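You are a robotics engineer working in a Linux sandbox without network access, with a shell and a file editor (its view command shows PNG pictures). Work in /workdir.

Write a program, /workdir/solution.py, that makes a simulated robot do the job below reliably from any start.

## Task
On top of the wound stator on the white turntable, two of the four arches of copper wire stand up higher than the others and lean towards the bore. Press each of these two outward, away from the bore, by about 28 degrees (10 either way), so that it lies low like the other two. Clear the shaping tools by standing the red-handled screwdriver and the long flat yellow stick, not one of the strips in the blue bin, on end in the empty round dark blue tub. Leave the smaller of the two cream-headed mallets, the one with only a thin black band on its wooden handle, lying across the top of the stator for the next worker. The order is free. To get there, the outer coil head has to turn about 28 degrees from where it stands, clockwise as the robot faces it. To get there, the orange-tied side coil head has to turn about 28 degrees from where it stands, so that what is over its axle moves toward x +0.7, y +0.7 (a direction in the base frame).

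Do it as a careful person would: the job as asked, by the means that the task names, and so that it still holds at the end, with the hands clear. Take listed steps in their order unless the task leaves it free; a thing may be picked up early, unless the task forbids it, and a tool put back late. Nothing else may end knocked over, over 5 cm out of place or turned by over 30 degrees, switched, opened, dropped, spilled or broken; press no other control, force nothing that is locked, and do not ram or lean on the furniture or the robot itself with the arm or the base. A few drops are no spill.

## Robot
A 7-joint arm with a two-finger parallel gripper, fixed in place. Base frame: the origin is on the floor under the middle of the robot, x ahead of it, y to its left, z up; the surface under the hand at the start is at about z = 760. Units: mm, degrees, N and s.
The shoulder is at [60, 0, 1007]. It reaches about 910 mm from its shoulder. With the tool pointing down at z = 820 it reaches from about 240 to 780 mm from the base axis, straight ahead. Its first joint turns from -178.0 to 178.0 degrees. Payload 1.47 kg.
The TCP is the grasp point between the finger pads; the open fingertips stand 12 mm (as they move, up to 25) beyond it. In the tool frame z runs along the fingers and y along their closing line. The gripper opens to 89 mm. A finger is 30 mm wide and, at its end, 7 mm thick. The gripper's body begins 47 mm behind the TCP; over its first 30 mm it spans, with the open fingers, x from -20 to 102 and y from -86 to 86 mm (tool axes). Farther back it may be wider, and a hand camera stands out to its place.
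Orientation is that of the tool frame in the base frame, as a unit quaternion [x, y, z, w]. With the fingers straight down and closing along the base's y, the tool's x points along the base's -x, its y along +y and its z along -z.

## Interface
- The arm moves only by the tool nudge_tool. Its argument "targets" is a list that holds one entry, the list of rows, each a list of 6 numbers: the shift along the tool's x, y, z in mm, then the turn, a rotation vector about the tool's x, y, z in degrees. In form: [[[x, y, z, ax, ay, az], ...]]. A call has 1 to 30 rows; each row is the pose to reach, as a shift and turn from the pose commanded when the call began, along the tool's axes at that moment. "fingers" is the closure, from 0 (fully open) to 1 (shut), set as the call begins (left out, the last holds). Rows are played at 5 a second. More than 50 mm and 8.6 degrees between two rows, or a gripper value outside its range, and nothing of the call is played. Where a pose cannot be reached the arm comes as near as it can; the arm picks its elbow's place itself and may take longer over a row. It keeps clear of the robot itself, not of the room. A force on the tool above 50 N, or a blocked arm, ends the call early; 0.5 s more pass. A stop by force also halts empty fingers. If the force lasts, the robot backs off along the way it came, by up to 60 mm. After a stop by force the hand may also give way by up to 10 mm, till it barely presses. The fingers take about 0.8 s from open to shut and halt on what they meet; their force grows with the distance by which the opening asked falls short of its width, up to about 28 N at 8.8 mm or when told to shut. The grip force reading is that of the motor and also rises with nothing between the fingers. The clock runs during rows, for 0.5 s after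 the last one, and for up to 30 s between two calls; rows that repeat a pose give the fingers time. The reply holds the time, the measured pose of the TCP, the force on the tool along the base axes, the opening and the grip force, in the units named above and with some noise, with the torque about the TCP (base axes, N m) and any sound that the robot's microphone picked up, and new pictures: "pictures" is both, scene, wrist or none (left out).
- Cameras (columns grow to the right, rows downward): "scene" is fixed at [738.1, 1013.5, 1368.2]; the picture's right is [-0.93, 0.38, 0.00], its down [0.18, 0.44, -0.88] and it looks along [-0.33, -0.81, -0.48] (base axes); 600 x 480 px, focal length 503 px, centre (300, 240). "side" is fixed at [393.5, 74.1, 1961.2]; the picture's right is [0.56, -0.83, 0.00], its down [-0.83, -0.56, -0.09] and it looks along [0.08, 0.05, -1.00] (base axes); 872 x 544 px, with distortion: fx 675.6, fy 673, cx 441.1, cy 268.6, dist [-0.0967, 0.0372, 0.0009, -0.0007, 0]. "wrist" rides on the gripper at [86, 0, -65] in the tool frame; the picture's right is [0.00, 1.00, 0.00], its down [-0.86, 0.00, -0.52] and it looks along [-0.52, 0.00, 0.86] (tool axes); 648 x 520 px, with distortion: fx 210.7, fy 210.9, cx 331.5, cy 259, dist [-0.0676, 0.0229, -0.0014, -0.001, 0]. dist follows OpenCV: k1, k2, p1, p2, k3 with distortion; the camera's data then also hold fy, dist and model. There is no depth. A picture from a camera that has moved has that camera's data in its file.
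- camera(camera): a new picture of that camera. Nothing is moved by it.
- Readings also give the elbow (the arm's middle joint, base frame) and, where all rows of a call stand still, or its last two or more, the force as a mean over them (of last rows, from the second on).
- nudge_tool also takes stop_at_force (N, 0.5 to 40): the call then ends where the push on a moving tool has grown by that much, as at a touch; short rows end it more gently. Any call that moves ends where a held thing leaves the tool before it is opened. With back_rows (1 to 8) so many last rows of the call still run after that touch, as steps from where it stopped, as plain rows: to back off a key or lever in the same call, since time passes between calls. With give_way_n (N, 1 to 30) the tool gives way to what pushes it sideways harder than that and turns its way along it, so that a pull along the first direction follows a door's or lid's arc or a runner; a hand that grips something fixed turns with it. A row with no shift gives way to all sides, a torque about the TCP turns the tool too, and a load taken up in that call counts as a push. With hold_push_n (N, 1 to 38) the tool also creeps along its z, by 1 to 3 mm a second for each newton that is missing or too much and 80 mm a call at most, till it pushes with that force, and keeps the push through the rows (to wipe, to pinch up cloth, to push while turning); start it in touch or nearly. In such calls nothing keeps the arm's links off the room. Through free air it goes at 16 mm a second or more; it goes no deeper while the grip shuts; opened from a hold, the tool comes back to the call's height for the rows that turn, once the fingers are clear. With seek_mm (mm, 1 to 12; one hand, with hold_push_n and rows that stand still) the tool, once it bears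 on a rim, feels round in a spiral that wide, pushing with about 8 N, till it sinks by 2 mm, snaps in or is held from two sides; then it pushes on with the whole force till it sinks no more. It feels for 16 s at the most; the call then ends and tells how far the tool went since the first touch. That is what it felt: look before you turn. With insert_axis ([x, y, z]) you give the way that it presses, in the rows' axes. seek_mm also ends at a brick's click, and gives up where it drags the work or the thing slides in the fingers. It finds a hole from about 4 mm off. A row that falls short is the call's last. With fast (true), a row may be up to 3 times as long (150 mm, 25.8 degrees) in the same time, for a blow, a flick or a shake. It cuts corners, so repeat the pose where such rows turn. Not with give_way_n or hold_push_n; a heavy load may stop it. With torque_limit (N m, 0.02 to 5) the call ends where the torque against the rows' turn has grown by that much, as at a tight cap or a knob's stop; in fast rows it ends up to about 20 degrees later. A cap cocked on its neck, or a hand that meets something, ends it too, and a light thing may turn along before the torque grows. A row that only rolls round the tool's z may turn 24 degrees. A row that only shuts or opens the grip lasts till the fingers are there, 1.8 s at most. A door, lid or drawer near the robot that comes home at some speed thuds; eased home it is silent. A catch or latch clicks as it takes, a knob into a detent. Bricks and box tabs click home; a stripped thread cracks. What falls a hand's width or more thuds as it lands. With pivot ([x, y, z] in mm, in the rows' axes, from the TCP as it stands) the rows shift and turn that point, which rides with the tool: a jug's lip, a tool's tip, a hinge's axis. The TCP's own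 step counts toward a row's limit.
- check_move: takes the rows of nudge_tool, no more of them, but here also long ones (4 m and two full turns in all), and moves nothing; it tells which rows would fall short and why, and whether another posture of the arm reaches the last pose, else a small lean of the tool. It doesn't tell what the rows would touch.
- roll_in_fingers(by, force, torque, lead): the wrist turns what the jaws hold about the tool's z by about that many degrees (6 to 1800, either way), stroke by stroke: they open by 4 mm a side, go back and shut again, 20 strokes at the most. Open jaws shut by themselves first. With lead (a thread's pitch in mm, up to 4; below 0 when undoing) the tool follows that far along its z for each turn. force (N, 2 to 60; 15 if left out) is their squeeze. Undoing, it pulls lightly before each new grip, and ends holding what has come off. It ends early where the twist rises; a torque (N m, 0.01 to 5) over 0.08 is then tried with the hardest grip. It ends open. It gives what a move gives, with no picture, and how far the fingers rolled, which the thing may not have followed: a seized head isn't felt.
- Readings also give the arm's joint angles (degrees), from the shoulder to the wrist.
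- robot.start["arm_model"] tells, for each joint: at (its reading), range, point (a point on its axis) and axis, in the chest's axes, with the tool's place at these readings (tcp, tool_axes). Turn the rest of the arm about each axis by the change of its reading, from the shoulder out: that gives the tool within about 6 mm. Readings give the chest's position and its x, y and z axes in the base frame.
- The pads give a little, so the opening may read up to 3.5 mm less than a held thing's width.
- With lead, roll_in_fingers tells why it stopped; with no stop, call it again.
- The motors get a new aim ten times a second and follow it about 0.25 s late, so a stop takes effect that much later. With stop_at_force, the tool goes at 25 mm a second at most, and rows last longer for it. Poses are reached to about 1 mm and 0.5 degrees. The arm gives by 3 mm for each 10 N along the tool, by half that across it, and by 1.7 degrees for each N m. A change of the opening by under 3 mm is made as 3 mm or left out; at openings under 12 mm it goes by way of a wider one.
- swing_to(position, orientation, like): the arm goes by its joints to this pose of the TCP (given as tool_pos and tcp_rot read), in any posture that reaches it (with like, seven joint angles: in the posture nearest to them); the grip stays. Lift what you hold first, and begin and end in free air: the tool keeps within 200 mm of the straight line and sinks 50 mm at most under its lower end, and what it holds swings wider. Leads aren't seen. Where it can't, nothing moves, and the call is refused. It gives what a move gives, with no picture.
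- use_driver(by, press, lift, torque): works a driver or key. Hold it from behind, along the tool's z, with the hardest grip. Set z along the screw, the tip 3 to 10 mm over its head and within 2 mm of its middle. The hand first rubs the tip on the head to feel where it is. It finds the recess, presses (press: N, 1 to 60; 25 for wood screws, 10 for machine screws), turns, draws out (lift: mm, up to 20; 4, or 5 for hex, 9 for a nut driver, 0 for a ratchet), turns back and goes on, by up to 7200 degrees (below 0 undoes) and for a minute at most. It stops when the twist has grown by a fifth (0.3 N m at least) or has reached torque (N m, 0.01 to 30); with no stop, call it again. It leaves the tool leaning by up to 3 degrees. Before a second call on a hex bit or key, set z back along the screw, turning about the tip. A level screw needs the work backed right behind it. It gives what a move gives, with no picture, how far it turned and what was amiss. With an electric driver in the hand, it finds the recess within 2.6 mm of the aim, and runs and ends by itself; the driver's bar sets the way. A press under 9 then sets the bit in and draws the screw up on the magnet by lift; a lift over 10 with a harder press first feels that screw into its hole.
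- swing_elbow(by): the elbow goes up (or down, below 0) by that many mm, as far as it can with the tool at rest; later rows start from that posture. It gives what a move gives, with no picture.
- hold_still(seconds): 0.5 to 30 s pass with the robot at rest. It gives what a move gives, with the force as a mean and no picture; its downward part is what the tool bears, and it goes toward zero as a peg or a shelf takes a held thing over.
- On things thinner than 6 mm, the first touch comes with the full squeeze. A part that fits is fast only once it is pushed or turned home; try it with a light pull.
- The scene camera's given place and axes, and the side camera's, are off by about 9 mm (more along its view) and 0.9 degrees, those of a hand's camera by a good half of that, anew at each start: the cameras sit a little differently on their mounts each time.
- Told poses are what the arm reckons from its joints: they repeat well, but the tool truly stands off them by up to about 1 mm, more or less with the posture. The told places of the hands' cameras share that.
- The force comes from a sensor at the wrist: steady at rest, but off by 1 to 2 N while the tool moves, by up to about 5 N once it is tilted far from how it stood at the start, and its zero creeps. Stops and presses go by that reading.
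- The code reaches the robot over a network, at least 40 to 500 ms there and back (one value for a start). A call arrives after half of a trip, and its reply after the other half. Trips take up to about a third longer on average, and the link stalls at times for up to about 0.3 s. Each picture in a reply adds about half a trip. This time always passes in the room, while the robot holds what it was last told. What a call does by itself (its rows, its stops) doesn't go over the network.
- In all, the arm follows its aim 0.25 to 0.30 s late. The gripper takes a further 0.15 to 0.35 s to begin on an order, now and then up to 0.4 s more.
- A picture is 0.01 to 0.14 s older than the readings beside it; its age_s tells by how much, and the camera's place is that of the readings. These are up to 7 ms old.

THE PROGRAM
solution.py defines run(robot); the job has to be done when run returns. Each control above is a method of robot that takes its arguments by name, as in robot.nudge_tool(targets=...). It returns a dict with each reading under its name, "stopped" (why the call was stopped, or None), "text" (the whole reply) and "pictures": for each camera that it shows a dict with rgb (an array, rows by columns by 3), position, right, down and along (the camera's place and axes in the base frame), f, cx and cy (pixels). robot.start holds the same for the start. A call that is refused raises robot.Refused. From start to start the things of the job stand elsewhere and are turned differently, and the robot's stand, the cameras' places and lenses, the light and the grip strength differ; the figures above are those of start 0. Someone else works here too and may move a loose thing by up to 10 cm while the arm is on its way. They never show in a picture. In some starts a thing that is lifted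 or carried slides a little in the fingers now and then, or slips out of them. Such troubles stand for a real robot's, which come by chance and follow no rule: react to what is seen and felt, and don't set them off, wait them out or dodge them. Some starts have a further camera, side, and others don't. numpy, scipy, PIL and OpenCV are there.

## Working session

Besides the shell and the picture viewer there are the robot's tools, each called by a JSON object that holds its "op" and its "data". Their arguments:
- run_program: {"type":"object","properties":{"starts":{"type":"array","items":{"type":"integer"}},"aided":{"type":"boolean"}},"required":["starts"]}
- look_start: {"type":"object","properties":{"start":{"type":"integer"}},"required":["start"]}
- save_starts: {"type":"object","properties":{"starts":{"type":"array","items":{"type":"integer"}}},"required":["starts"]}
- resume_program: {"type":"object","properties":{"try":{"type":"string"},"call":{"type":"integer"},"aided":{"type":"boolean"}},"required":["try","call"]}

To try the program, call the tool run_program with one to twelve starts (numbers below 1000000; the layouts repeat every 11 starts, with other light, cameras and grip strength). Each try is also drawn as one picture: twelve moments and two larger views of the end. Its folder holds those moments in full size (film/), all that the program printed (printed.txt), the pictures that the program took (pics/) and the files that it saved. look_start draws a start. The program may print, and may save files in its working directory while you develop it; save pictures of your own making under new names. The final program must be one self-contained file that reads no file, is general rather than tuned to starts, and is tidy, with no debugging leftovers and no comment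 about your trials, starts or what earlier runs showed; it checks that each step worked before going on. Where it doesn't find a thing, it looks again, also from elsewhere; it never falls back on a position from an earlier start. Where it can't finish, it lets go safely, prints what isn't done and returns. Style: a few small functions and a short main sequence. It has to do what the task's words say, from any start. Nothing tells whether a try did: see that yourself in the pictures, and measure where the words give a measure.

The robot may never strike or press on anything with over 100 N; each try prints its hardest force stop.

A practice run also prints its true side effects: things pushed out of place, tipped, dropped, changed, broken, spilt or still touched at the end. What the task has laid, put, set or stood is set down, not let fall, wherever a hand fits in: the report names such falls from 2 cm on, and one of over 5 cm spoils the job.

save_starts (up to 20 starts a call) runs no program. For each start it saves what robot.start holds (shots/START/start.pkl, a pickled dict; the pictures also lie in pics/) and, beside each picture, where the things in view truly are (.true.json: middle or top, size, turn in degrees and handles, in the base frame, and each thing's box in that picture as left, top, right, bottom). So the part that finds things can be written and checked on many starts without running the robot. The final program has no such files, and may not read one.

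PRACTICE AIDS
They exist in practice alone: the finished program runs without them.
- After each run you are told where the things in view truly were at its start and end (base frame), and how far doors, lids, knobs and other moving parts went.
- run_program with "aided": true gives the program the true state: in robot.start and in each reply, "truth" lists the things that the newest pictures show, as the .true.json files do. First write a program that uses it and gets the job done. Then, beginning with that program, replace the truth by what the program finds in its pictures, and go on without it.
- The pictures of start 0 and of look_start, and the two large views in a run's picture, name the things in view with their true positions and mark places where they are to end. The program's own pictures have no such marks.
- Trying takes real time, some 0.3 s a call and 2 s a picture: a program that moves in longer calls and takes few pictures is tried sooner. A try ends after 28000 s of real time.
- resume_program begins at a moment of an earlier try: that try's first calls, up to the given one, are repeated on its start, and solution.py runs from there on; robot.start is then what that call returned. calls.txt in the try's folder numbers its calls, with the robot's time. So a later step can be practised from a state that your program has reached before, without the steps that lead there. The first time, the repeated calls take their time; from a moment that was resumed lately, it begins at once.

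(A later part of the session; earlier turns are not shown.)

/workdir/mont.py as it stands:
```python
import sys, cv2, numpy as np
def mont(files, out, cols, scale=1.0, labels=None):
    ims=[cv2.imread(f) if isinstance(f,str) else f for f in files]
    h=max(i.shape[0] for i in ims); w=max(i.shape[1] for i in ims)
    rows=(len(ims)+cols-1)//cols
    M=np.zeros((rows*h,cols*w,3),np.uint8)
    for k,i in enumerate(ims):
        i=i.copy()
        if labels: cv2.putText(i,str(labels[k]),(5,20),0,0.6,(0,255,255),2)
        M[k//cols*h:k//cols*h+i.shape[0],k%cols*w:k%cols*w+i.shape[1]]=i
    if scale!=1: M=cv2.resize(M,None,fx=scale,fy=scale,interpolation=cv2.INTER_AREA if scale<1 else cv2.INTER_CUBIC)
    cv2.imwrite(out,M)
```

View /workdir/v/a.png

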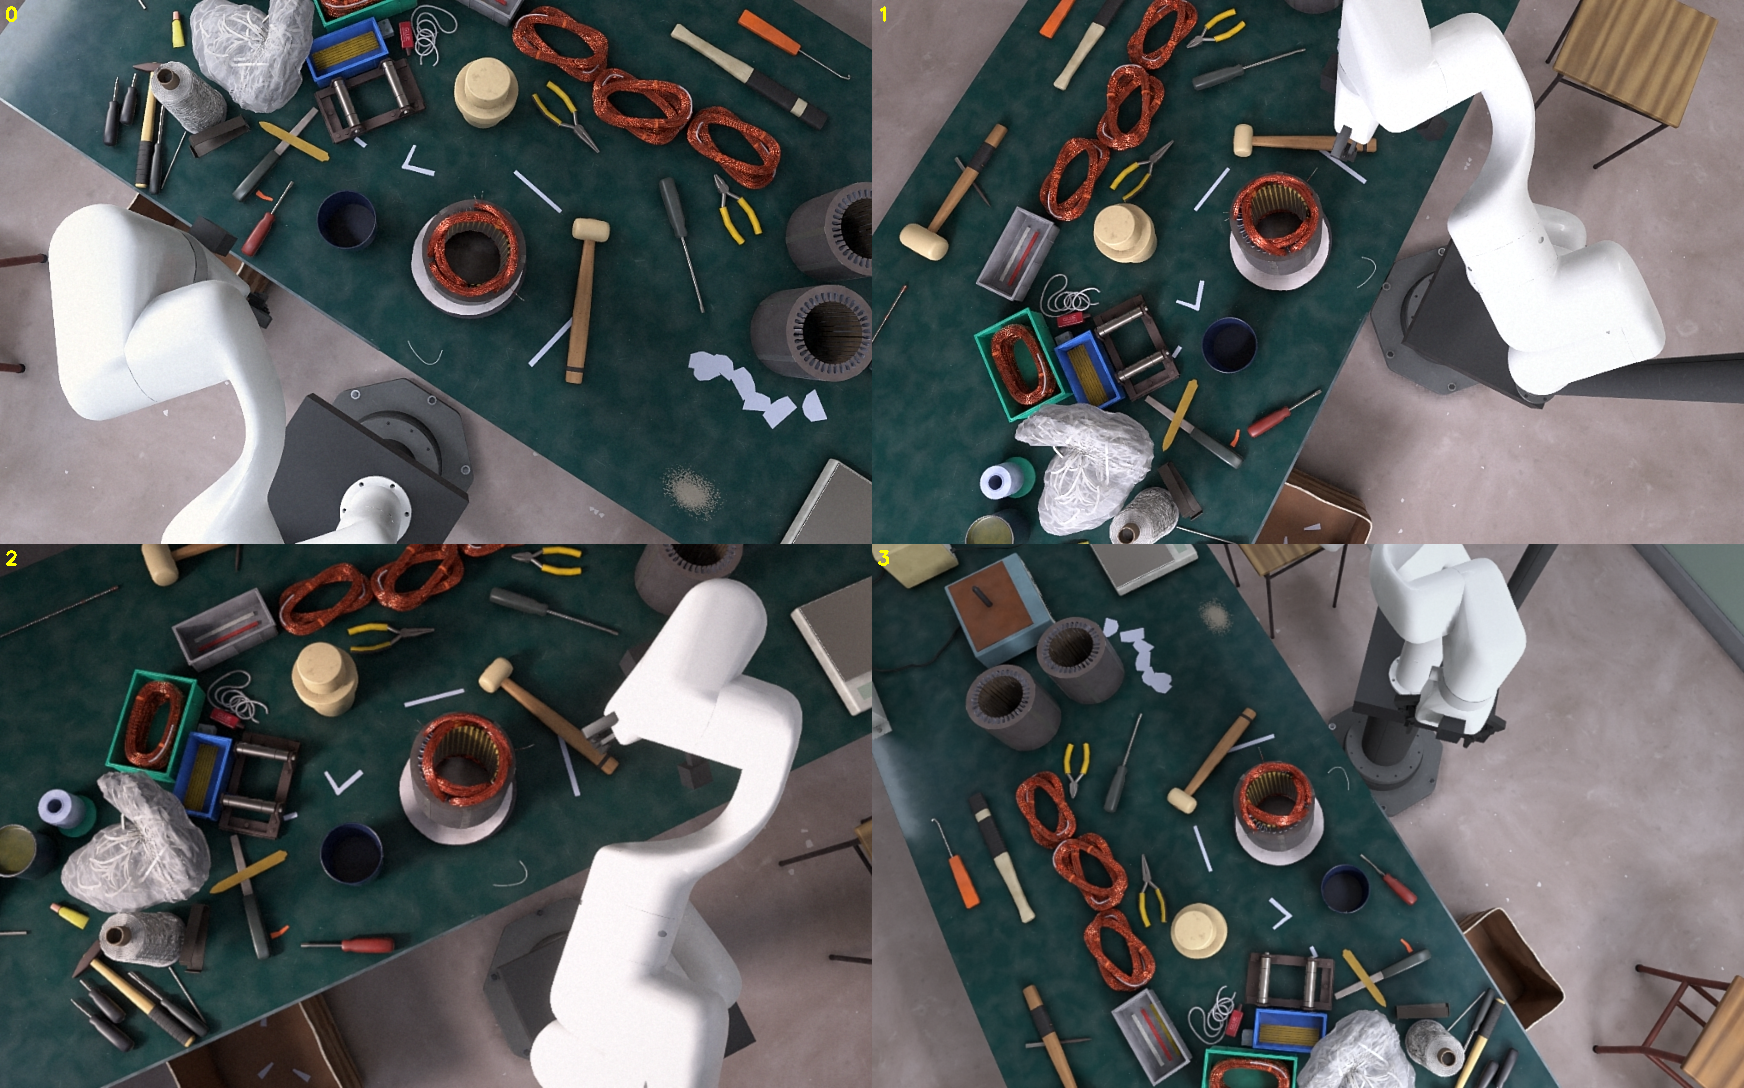

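View /workdir/v/c.png

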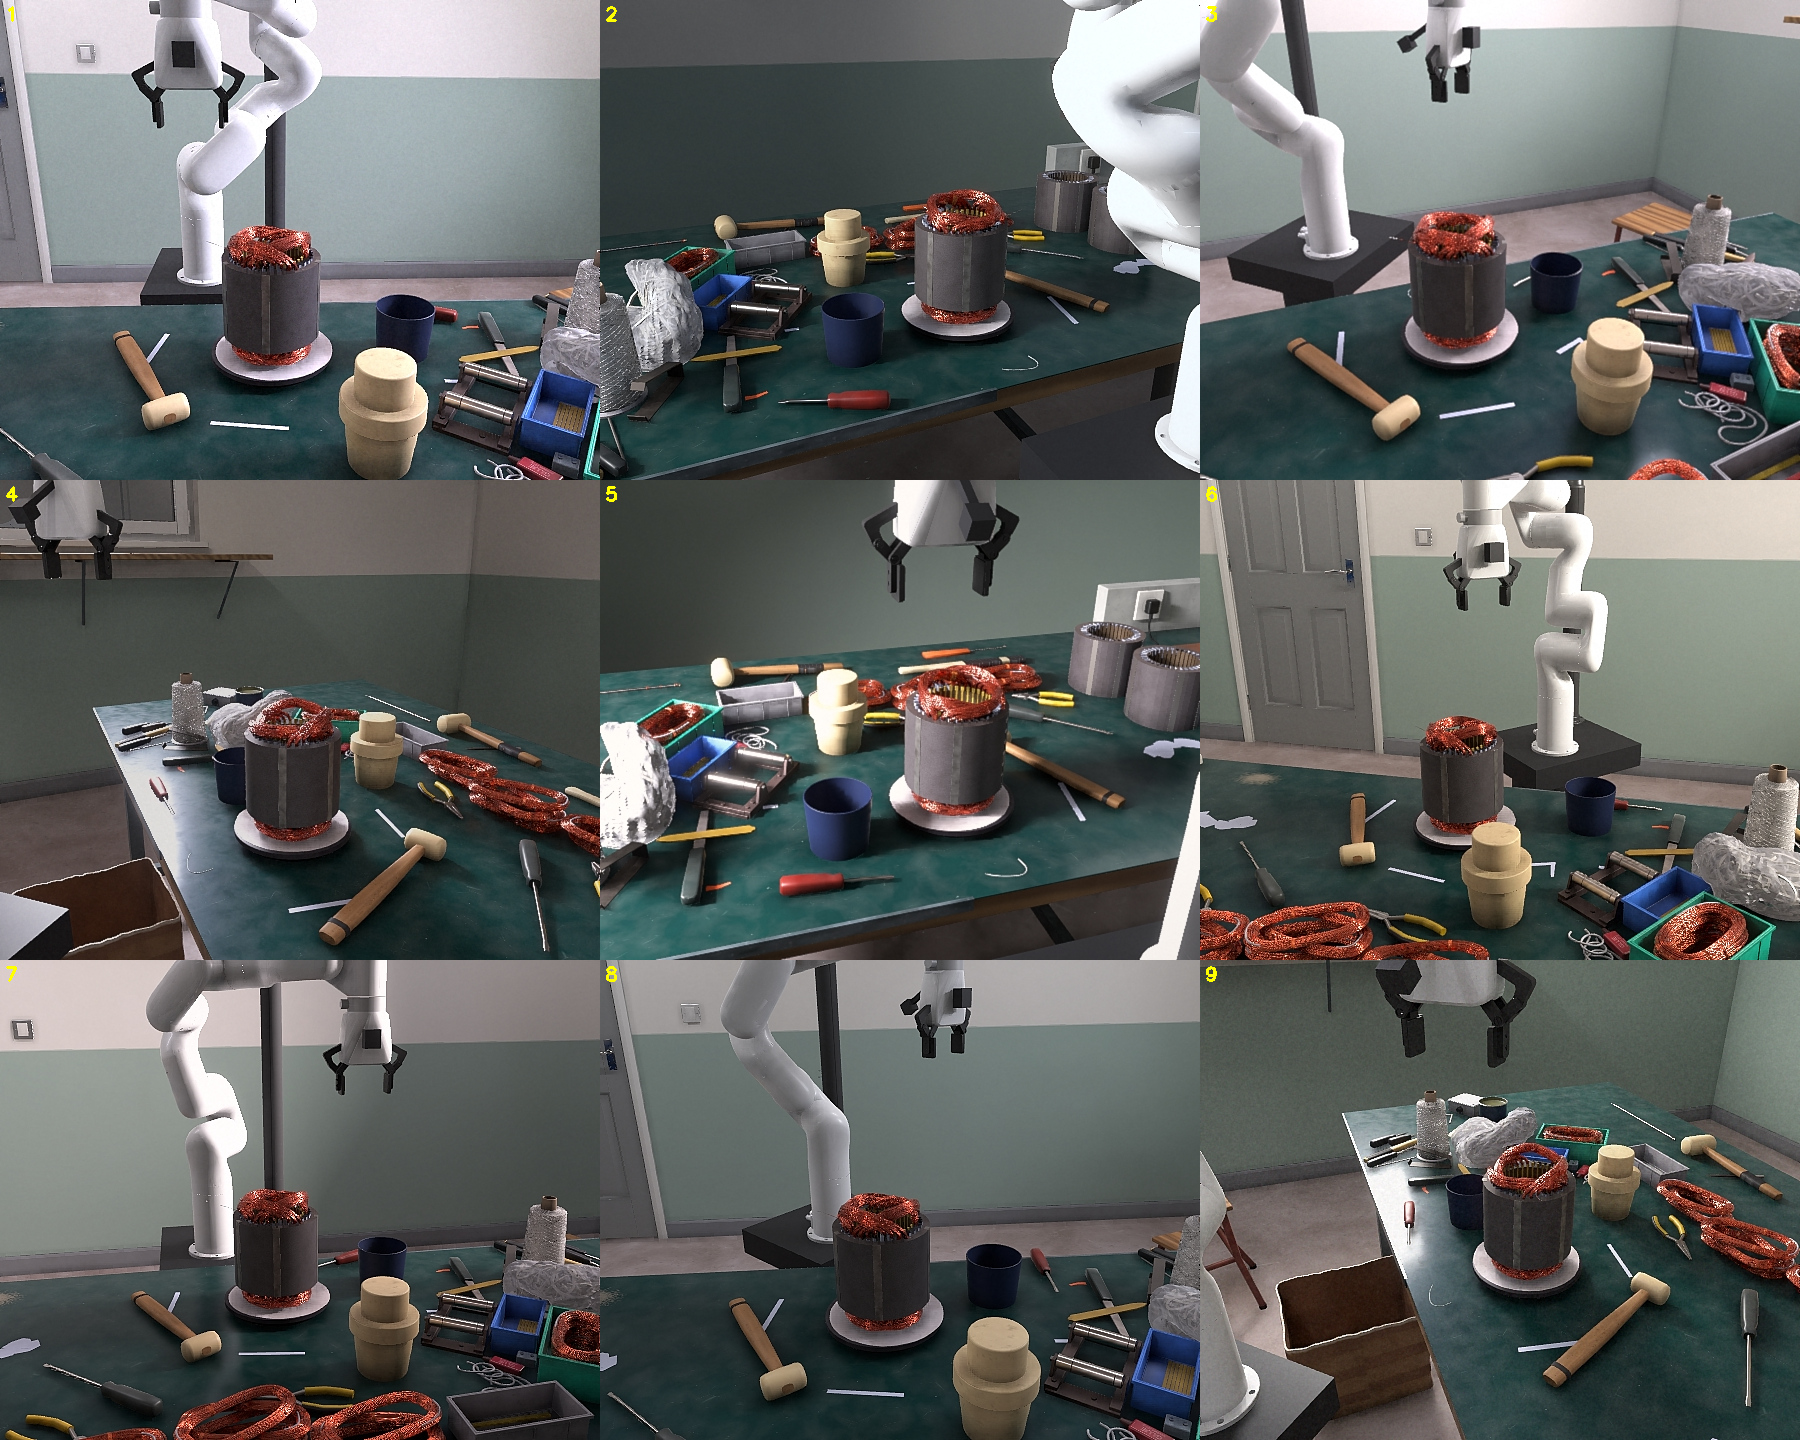

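```bash
cd /workdir; python3 -c "
from mont import *
mont([f'shots/{i}/pics/000_wrist.png' for i in (1,3,4,6,7,9)],'v/a.png',3,labels=[1,3,4,6,7,9])
"; grep -E "^== start|tub|screwdriver" all.txt | sed -n 34,60p | cut -c1-150
```

```text
== start 11 [403.6, 226.0, 1219.9] [0.0, 1.0, 0.0, 0.0] [34.7, -5.4, -1.2, 80.5, -0.1, 105.0, -146.5] [0.0, -0.0, 1006.9] ['scene', 'wrist', 'side']
   dark blue tub {'centre': [462.0, 310.0, 803.0], 'size': [100.0, 98.0, 85.0], 'yaw': 91.0, 'tilt': 0, 'foot_top_z': [760.0, 845.0]}
   red screwdriver {'centre': [394.0, 444.0, 769.0], 'size': [155.0, 24.0, 23.0], 'yaw': 2.0, 'tilt': 2, 'foot_top_z': [755.0, 784.0]}
== start 12 [394.3, -22.2, 1190.5] [0.0, 1.0, 0.0, 0.0] [74.8, -41.7, -42.8, 99.5, -28.9, 110.9, -151.0] [0.1, -0.0, 1006.9] ['scene', 'wrist', 'side'
   dark blue tub {'centre': [453.0, 377.0, 803.0], 'size': [100.0, 98.0, 85.0], 'yaw': -88.0, 'tilt': 0, 'foot_top_z': [760.0, 845.0]}
   red screwdriver {'centre': [311.0, 441.0, 769.0], 'size': [155.0, 24.0, 23.0], 'yaw': -123.0, 'tilt': 2, 'foot_top_z': [755.0, 784.0]}
== start 13 [387.9, -53.4, 1194.3] [0.0, 1.0, 0.001, 0.0] [-85.4, -40.2, 41.9, 99.2, 27.4, 110.7, 139.4] [0.0, -0.0, 1007.0] ['scene', 'wrist', 'side'
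   dark blue tub {'centre': [430.0, 360.0, 803.0], 'size': [100.0, 98.0, 85.0], 'yaw': -90.0, 'tilt': 0, 'foot_top_z': [760.0, 845.0]}
   red screwdriver {'centre': [304.0, 431.0, 769.0], 'size': [155.0, 24.0, 23.0], 'yaw': 66.0, 'tilt': 2, 'foot_top_z': [755.0, 784.0]}
== start 14 [292.4, 130.8, 1176.3] [0.0, 1.0, 0.0, 0.0] [59.0, -38.2, -16.3, 113.3, -10.3, 103.6, -136.4] [0.1, 0.1, 1006.9] ['scene', 'wrist', 'side'
   dark blue tub {'centre': [629.0, -49.0, 803.0], 'size': [100.0, 98.0, 85.0], 'yaw': -135.0, 'tilt': 0, 'foot_top_z': [760.0, 845.0]}
   red screwdriver {'centre': [576.0, 37.0, 769.0], 'size': [155.0, 24.0, 23.0], 'yaw': -119.0, 'tilt': 2, 'foot_top_z': [755.0, 784.0]}
== start 15 [157.6, -435.0, 1171.8] [0.0, 1.0, 0.0, 0.0] [-74.2, -2.7, -3.1, 86.1, -0.2, 96.6, 102.8] [0.1, 0.0, 1007.0] ['scene', 'wrist', 'side']
   dark blue tub {'centre': [555.0, -214.0, 803.0], 'size': [100.0, 98.0, 85.0], 'yaw': 148.0, 'tilt': 0, 'foot_top_z': [760.0, 845.0]}
   red screwdriver {'centre': [482.0, -84.0, 769.0], 'size': [155.0, 24.0, 23.0], 'yaw': -134.0, 'tilt': 2, 'foot_top_z': [755.0, 784.0]}
== start 16 [384.4, -76.1, 1213.6] [0.0, 1.0, 0.0, 0.0] [-101.5, -44.5, 43.4, 93.3, 32.9, 117.8, 129.3] [-0.1, 0.1, 1007.0] ['scene', 'wrist', 'side']
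   dark blue tub {'centre': [423.0, 348.0, 803.0], 'size': [100.0, 98.0, 85.0], 'yaw': -18.0, 'tilt': 0, 'foot_top_z': [760.0, 845.0]}
   red screwdriver {'centre': [326.0, 371.0, 769.0], 'size': [155.0, 24.0, 23.0], 'yaw': -96.0, 'tilt': 2, 'foot_top_z': [755.0, 784.0]}
== start 17 [320.1, 10.8, 1177.6] [0.0, 1.0, 0.0, 0.0] [62.1, -47.5, -28.3, 112.2, -21.9, 110.2, -145.8] [-0.0, -0.0, 1007.1] ['scene', 'wrist', 'side
   dark blue tub {'centre': [487.0, -219.0, 803.0], 'size': [100.0, 98.0, 85.0], 'yaw': 59.0, 'tilt': 0, 'foot_top_z': [760.0, 845.0]}
   red screwdriver {'centre': [468.0, -112.0, 769.0], 'size': [155.0, 24.0, 23.0], 'yaw': 48.0, 'tilt': 2, 'foot_top_z': [755.0, 784.0]}
== start 18 [336.8, 414.6, 1130.1] [0.001, 1.0, 0.0, 0.0] [56.1, 5.7, 0.2, 83.3, -0.1, 91.0, -123.7] [-0.1, 0.0, 1007.0] ['scene', 'wrist', 'side']
   dark blue tub {'centre': [362.0, 326.0, 803.0], 'size': [100.0, 98.0, 85.0], 'yaw': -11.0, 'tilt': 0, 'foot_top_z': [760.0, 845.0]}
   red screwdriver {'centre': [245.0, 263.0, 769.0], 'size': [155.0, 24.0, 23.0], 'yaw': -69.0, 'tilt': 2, 'foot_top_z': [755.0, 784.0]}
== start 19 [298.4, -234.1, 1218.2] [0.001, 1.0, 0.0, 0.0] [-23.4, -21.1, -14.5, 94.8, -5.4, 105.6, 141.6] [-0.0, -0.0, 1006.9] ['scene', 'wrist', 'si
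   dark blue tub {'centre': [535.0, -35.0, 803.0], 'size': [100.0, 98.0, 85.0], 'yaw': -106.0, 'tilt': 0, 'foot_top_z': [760.0, 845.0]}
   red screwdriver {'centre': [570.0, 103.0, 769.0], 'size': [155.0, 24.0, 23.0], 'yaw': -46.0, 'tilt': 2, 'foot_top_z': [755.0, 784.0]}
```

View /workdir/v/a.png

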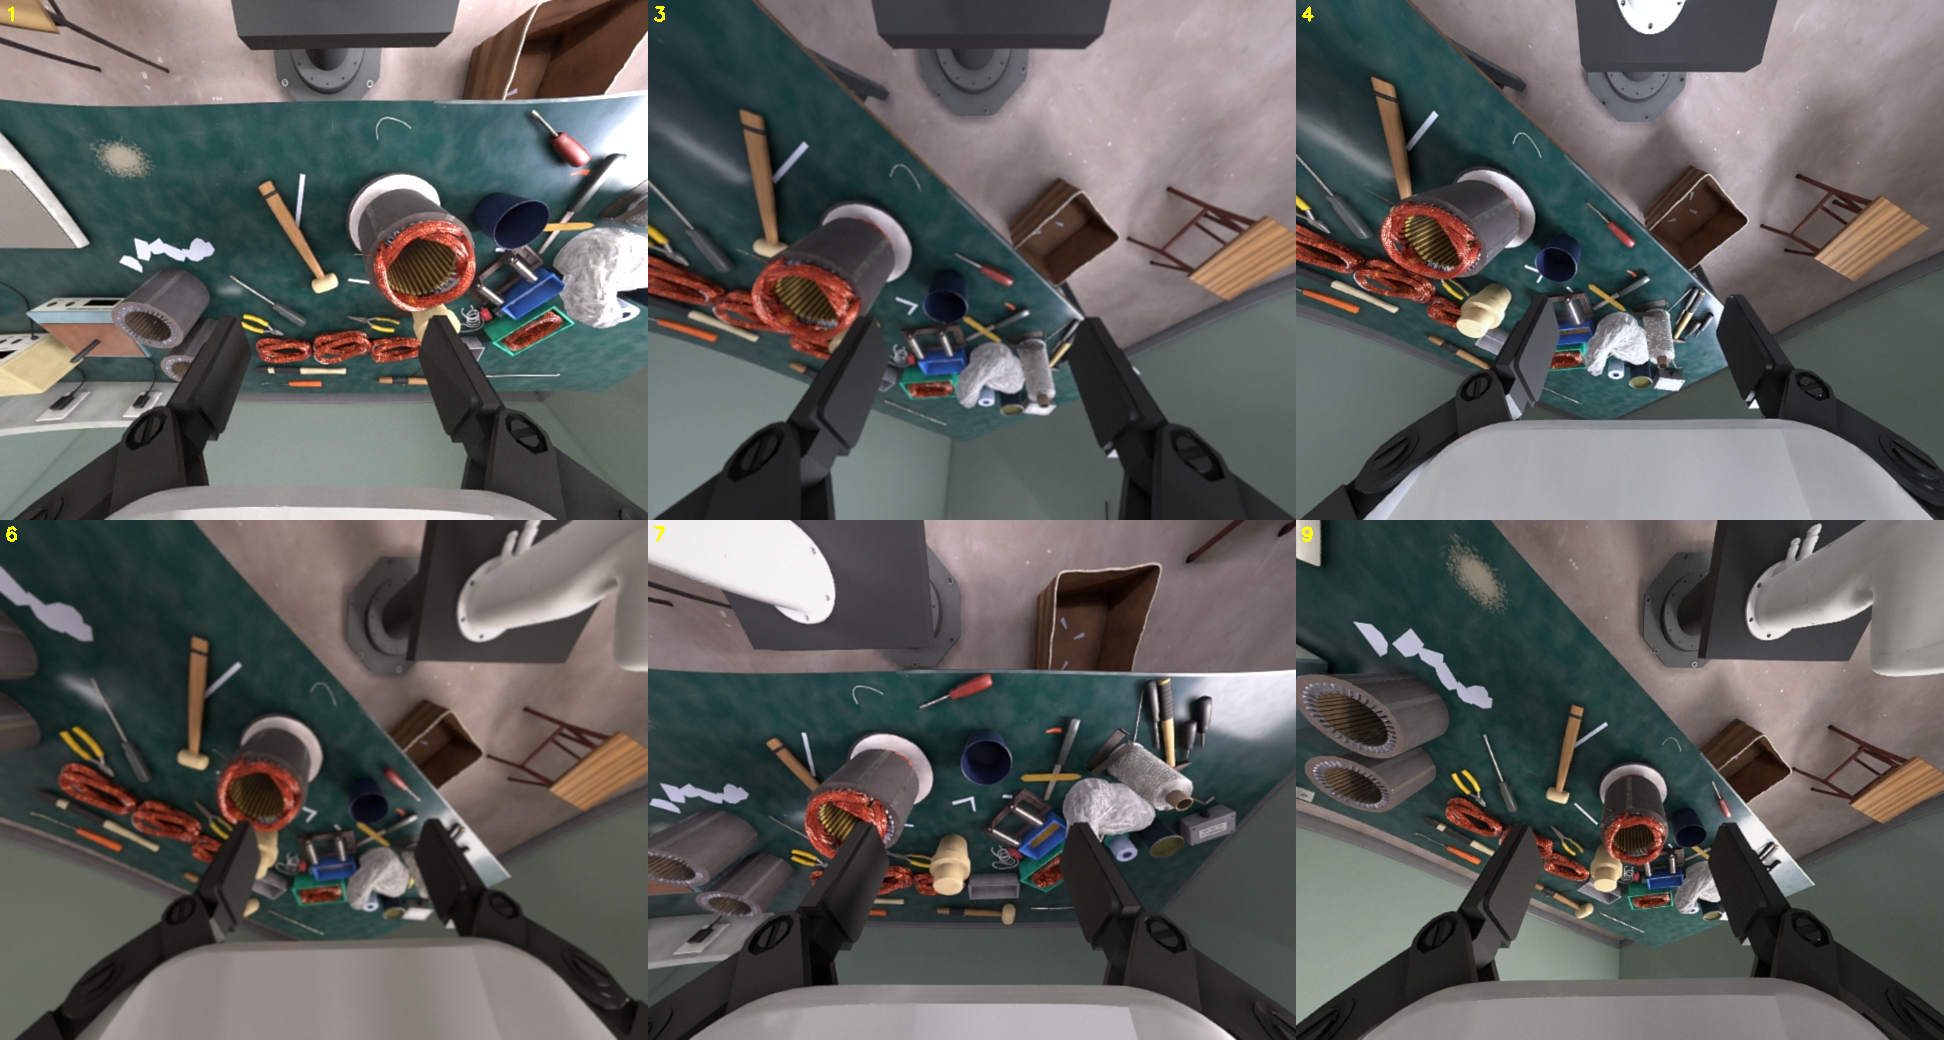

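```bash
cd /workdir; mkdir -p dev; cat > dev/base.py <<'E'
import numpy as np, cv2, pickle
from scipy.spatial.transform import Rotation as Rot
from scipy.optimize import least_squares
UP = np.array([0., 0., 1.])

def unit(v):
    v = np.asarray(v, float); return v / np.linalg.norm(v)
def heading(deg):
    return np.array([np.cos(np.radians(deg)), np.sin(np.radians(deg)), 0.])
def frame(z, x):
    z = unit(z); x = unit(x - z * np.dot(x, z)); return np.column_stack([x, np.cross(z, x), z])
def tilted(d, tilt):
    t = np.radians(tilt)
    return frame(d * np.sin(t) - UP * np.cos(t), d * np.cos(t) + UP * np.sin(t))

class Arm:
    def __init__(s, robot):
        s.robot = robot; s.last = robot.start; s.truth = {}; s.note(robot.start); s.shots = []
        s.model = robot.start.get('arm_model')
    def note(s, r):
        s.last = r
        for t in r.get('truth', []) or []: s.truth[t['name']] = t
        return r
    @property
    def p(s): return np.array(s.last['tool_pos'], float)
    @property
    def R(s): return Rot.from_quat(s.last['tcp_rot']).as_matrix()
    @property
    def q(s): return np.array(s.last['joint angles'], float)
    def go(s, p=None, R=None, step=45., turn=8., hold=0, **kw):
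        p = s.p if p is None else np.asarray(p, float); R = s.R if R is None else R
        while True:
            d = s.R.T @ (p - s.p); w = Rot.from_matrix(s.R.T @ R).as_rotvec(degrees=True)
            n = int(max(1, np.ceil(np.linalg.norm(d) / step), np.ceil(np.linalg.norm(w) / turn)))
            rows = [[*(d * k / n), *(w * k / n)] for k in range(1, n + 1)]
            rows += rows[-1:] * hold
            r = s.note(s.robot.nudge_tool(targets=[[[float(v) for v in x] for x in rows[:30]]], **kw))
            if n <= 30 or r['stopped']: return r
    def grip(s, f, n=5):
        return s.note(s.robot.nudge_tool(targets=[[[0.] * 6] * n], fingers=float(f)))
    def swing(s, p, R, like=None):
        kw = {} if like is None else dict(like=[float(v) for v in like])
        return s.note(s.robot.swing_to(position=[float(v) for v in p], orientation=[float(v) for v in Rot.from_matrix(R).as_quat()], **kw))
    def shot(s, name='', cam='wrist'):
        r = s.robot.camera(camera=cam)
        for t in r.get('truth', []) or []: s.truth[t['name']] = t
        pic = dict(r['pictures'][cam], tool_p=s.p, tool_R=s.R, name=name, truth=r.get('truth'), width=s.last['gripper_width'])
        s.shots.append(pic); return pic
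    def dump(s):
        pickle.dump(s.shots, open('shots.pkl', 'wb'))
    def say(s, *a):
        r = s.last
        print(*a, 't', r['t'], 'p', r['tool_pos'], 'F', r['ft_force'], 'T', r['wrist_torque'], 'w', r['gripper_width'], 'ff', r['finger_force'], 'q', r['joint angles'], 'stop', r['stopped'])
E
cat > dev/e1.py <<'E'
def cam_at(pos, d, look=0):
    R = tilted(d, 31.2 + look)
    return np.asarray(pos, float) - R @ np.array([86., 0, -65]), R
def run(robot):
    a = Arm(robot)
    T = a.truth
    print(list(T))
    S = np.array(T['wound stator']['centre']); 
    S = (np.array(T['orange-tied side coil head']['pivot']) + np.array(T['untied side coil head']['pivot'])) / 2
    d = unit([S[0], S[1], 0])
    p, R = cam_at([S[0], S[1], 1300], d)
    a.swing(p, R, like=[10, 0, 0, 90, 0, 60, 0]); a.say('swing'); print(a.last['text'])
    a.shot('high'); print(a.robot.camera(camera='scene')['text'])
    for h in (1200, 1130):
        a.go(*cam_at([S[0], S[1], h], d)); a.say(h); a.shot('top%d' % h)
    a.grip(1); a.say('shut'); a.shot('shut'); a.shot('shut', 'scene')
    for k in range(4):
        e = Rot.from_euler('z', 90 * k, degrees=True).apply(d)
        a.go(*cam_at(S * [1, 1, 0] + 70 * e + UP * 1130, d)); a.say(k); a.shot('off%d' % k)
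    a.go(a.p + UP * 80)
    for n in ('dark blue tub', 'red screwdriver', 'yellow slot stick', 'small nylon mallet'):
        c = np.array(T[n]['centre']); d = unit([c[0], c[1], 0])
        a.go(*cam_at([c[0], c[1], 1210], d)); 
        a.go(*cam_at([c[0], c[1], 1080], d)); a.say(n); a.shot(n)
        a.go(*cam_at([c[0], c[1], 1210], d)); 
    a.dump()
E
cat dev/base.py dev/e1.py > solution.py
```

```text
(no output)
```

{"op": "run_program", "data": {"starts": [0], "aided": true}}

```text
start 0: the program ran to its end; ended at 36 s after 35 calls; force stops 0; side effects: none; picture: runs/002_start0/film.png
truly, at the start (base frame, mm): outer coil head middle [551.0, 68.0, 971.0], turned to -28.0 degrees (shut -30.0, open 14.0); orange-tied side coil head middle [544.0, 124.0, 973.0], turned to -28.0 degrees (shut -30.0, open 14.0); red screwdriver middle [394.0, 444.0, 769.0], turned 2.0 degrees; dark blue tub middle [462.0, 310.0, 803.0], turned 91.0 degrees; yellow slot stick middle [536.0, 488.0, 769.0], turned -85.0 degrees; small nylon mallet middle [571.0, -104.0, 774.0], turned -154.0 degrees; wound stator middle [518.0, 98.0, 872.0], turned -135.0 degrees; inner coil head middle [488.0, 132.0, 964.0], turned to -0.0 degrees (shut -30.0, open 36.0); untied side coil head middle [488.0, 68.0, 964.0], turned to -0.0 degrees (shut -30.0, open 14.0)
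truly, at the end (base frame, mm): outer coil head middle [551.0, 68.0, 971.0], turned to -28.0 degrees (shut -30.0, open 14.0); orange-tied side coil head middle [544.0, 124.0, 973.0], turned to -28.0 degrees (shut -30.0, open 14.0); red screwdriver middle [394.0, 444.0, 769.0], turned 2.0 degrees; dark blue tub middle [462.0, 310.0, 803.0], turned 91.0 degrees; yellow slot stick middle [536.0, 488.0, 769.0], turned -85.0 degrees; small nylon mallet middle [571.0, -104.0, 774.0], turned -154.0 degrees; wound stator middle [518.0, 98.0, 872.0], turned -135.0 degrees; untied side coil head middle [488.0, 68.0, 964.0], turned to -0.0 degrees (shut -30.0, open 14.0); inner coil head middle [488.0, 132.0, 964.0], turned to -0.0 degrees (shut -30.0, open 36.0); insulation paper strip middle [482.0, -99.0, 760.0], its own corners [[426.0, -83.0, 760.0], [425.0, -92.0, 760.0], [538.0, -115.0, 760.0], [540.0, -106.0, 760.0]], 100% lying open; turntable middle [520.0, 100.0, 776.0], turned to 0.0 degrees (shut 0.0, open 360.0); turntable base middle [520.0, 100.0, 765.0], turned -90.0 degrees; insulation paper strip middle [697.0, 66.0, 760.0], its own corners [[702.0, 121.0, 760.0], [685.0, 12.0, 760.0], [691.0, 11.0, 760.0], [709.0, 120.0, 760.0]], 100% lying open; thread offcut middle [340.0, 77.0, 761.0]; long dark screwdriver middle [756.0, -208.0, 769.0], turned -132.0 degrees; phase insulation paper middle [598.0, -351.0, 760.0], its own corners [[574.0, -329.0, 760.0], [596.0, -382.0, 760.0], [616.0, -375.0, 760.0], [612.0, -336.0, 760.0]], 100% lying open
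truly, parts that move: outer coil head turns from -30 (shut) to 14 (open) degrees: -28 at the start, -28 to -28 on the way, -28 at the end; orange-tied side coil head turns from -30 (shut) to 14 (open) degrees: -28 at the start, -28 to -28 on the way, -28 at the end; inner coil head turns from -30 (shut) to 36 (open) degrees: -0 at the start, -0 to -0 on the way, -0 at the end; untied side coil head turns from -30 (shut) to 14 (open) degrees: -0 at the start, -0 to -0 on the way, -0 at the end; turntable turns from 0 (shut) to 360 (open) degrees: 0 at the start, 0 to 0 on the way, 0 at the end; cradle roller turns from 0 (shut) to 360 (open) degrees: -0 at the start, -0 to -0 on the way, -0 at the end; tongs arm turns from 0 (shut) to 17 (open) degrees: -0 at the start, -0 to -0 on the way, -0 at the end
['outer coil head', 'orange-tied side coil head', 'red screwdriver', 'dark blue tub', 'yellow slot stick', 'small nylon mallet', 'wound stator', 'inner coil head', 'untied side coil head']
swing t 3.4 p [480.2, 92.2, 1199.6] F [-0.3, 0.2, -0.2] T [-0.02, -0.05, -0.01] w 88.8 ff 0.1 q [9.8, -30.5, 2.1, 119.1, 0.6, 60.1, 0.8] stop None
t: 3.4
tool_pos: [480.2, 92.2, 1199.6]
tcp_rot: [0.959, 0.092, 0.268, -0.026]
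ft_force: [-0.3, 0.2, -0.2]
wrist_torque: [-0.02, -0.05, -0.01]
gripper_width: 88.8
finger_force: 0.1
joint angles: [9.8, -30.5, 2.1, 119.1, 0.6, 60.1, 0.8]
elbow: [-42.0, -16.3, 1286.0]
chest position: [0.0, 0.1, 1006.9]
chest axes: [[1.0, 0.0, 0.0], [0.0, 1.0, 0.0], [0.0, 0.0, 1.0]]
taken
1200 t 4.9 p [481.0, 93.3, 1100.6] F [-0.2, -0.2, -0.1] T [0.03, -0.03, 0.03] w 88.8 ff 0.0 q [9.9, -32.4, 2.5, 136.8, 0.9, 44.4, 0.9] stop None
1130 t 6.0 p [481.1, 91.9, 1029.5] F [-0.1, -0.2, -0.5] T [0.03, -0.05, 0.01] w 88.8 ff 0.1 q [9.9, -30.3, 2.5, 147.1, 1.0, 32.0, 0.7] stop None
shut t 8.8 p [481.2, 91.8, 1029.5] F [-0.2, 0.0, -0.2] T [0.0, -0.04, 0.0] w 0.0 ff 20.6 q [9.9, -30.3, 2.5, 147.1, 1.0, 32.1, 0.7] stop None
0 t 10.2 p [549.6, 105.8, 1029.8] F [-0.1, 0.7, -0.7] T [-0.09, -0.07, -0.05] w 0.0 ff 21.3 q [9.1, -15.5, 3.1, 135.0, 0.2, 29.4, 1.2] stop None
1 t 11.6 p [467.4, 161.0, 1028.9] F [0.0, -0.1, 0.0] T [0.01, -0.02, 0.01] w 0.0 ff 21.6 q [11.1, -28.9, 11.8, 145.6, -1.2, 32.1, 12.9] stop None
2 t 13.1 p [411.9, 80.1, 1030.3] F [0.1, 0.2, 0.0] T [-0.02, 0.02, -0.01] w 0.0 ff 20.3 q [12.8, -47.7, 0.5, 157.3, -1.3, 39.0, 3.1] stop None
3 t 14.5 p [494.1, 22.4, 1029.7] F [-0.5, -0.6, -0.5] T [0.04, -0.07, 0.02] w 0.0 ff 20.6 q [12.1, -29.6, -10.0, 145.9, -1.3, 32.7, -7.6] stop None
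dark blue tub t 18.9 p [429.0, 287.6, 980.9] F [-0.2, 0.5, -0.3] T [-0.06, -0.04, -0.04] w 0.0 ff 20.9 q [25.6, -18.9, 13.1, 146.1, 4.4, 21.3, 1.6] stop None
red screwdriver t 22.9 p [366.9, 414.8, 980.2] F [0.5, 0.4, -0.4] T [-0.02, 0.04, 0.01] w 0.0 ff 20.6 q [31.0, -9.6, 22.9, 137.4, 2.5, 20.1, 4.0] stop None
yellow slot stick t 27.0 p [506.2, 462.1, 980.8] F [-0.2, 0.0, -0.2] T [0.01, -0.02, 0.0] w 0.0 ff 21.2 q [28.9, 14.7, 18.3, 109.6, -14.5, 25.6, 14.3] stop None
small nylon mallet t 34.5 p [531.1, -98.2, 980.6] F [-0.2, 0.0, -0.3] T [0.0, -0.04, 0.01] w 0.0 ff 20.7 q [0.8, -16.0, -13.0, 143.8, -7.8, 20.7, 4.3] stop None
```

```bash
cd /workdir; ls runs/002_start0 runs/002_start0/pics; cat runs/002_start0/calls.txt | head -20; python3 -c "
from mont import *
import pickle
S=pickle.load(open('runs/002_start0/shots.pkl','rb'))
S=[s for s in S if 'dist' in s]
mont([s['rgb'][...,::-1] for s in S],'v/a.png',4,labels=[s['name'] for s in S],scale=0.75)
S=[s for s in S if s['name'][:3] in ('top','off')]
mont([cv2.resize(s['rgb'][90:430,160:500,::-1],None,fx=1.9,fy=1.9,interpolation=cv2.INTER_CUBIC) for s in S],'v/b.png',3,labels=[s['name'] for s in S])
"
```

```text
runs/002_start0:
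calls.txt
film
film.png
pics
printed.txt
shots.pkl
solution.py

runs/002_start0/pics:
000_scene.json
000_scene.png
000_side.json
000_side.png
000_wrist.json
000_wrist.png
002_wrist.json
002_wrist.png
003_scene.json
003_scene.png
005_wrist.json
005_wrist.png
007_wrist.json
007_wrist.png
010_wrist.json
010_wrist.png
011_scene.json
011_scene.png
013_wrist.json
013_wrist.png
015_wrist.json
015_wrist.png
017_wrist.json
017_wrist.png
020_wrist.json
020_wrist.png
024_wrist.json
024_wrist.png
029_wrist.json
029_wrist.png
034_wrist.json
034_wrist.png
039_wrist.json
039_wrist.png
1 3.4 s swing_to
2 3.5 s camera
3 3.6 s camera
4 4.9 s nudge_tool
5 5.0 s camera
6 6.0 s nudge_tool
7 6.1 s camera
8 8.8 s nudge_tool
9 8.9 s camera
10 9.0 s camera
11 10.2 s nudge_tool
12 10.3 s camera
13 11.6 s nudge_tool
14 11.7 s camera
15 13.1 s nudge_tool
16 13.2 s camera
17 14.5 s nudge_tool
18 14.6 s camera
19 15.7 s nudge_tool
20 17.7 s nudge_tool
```

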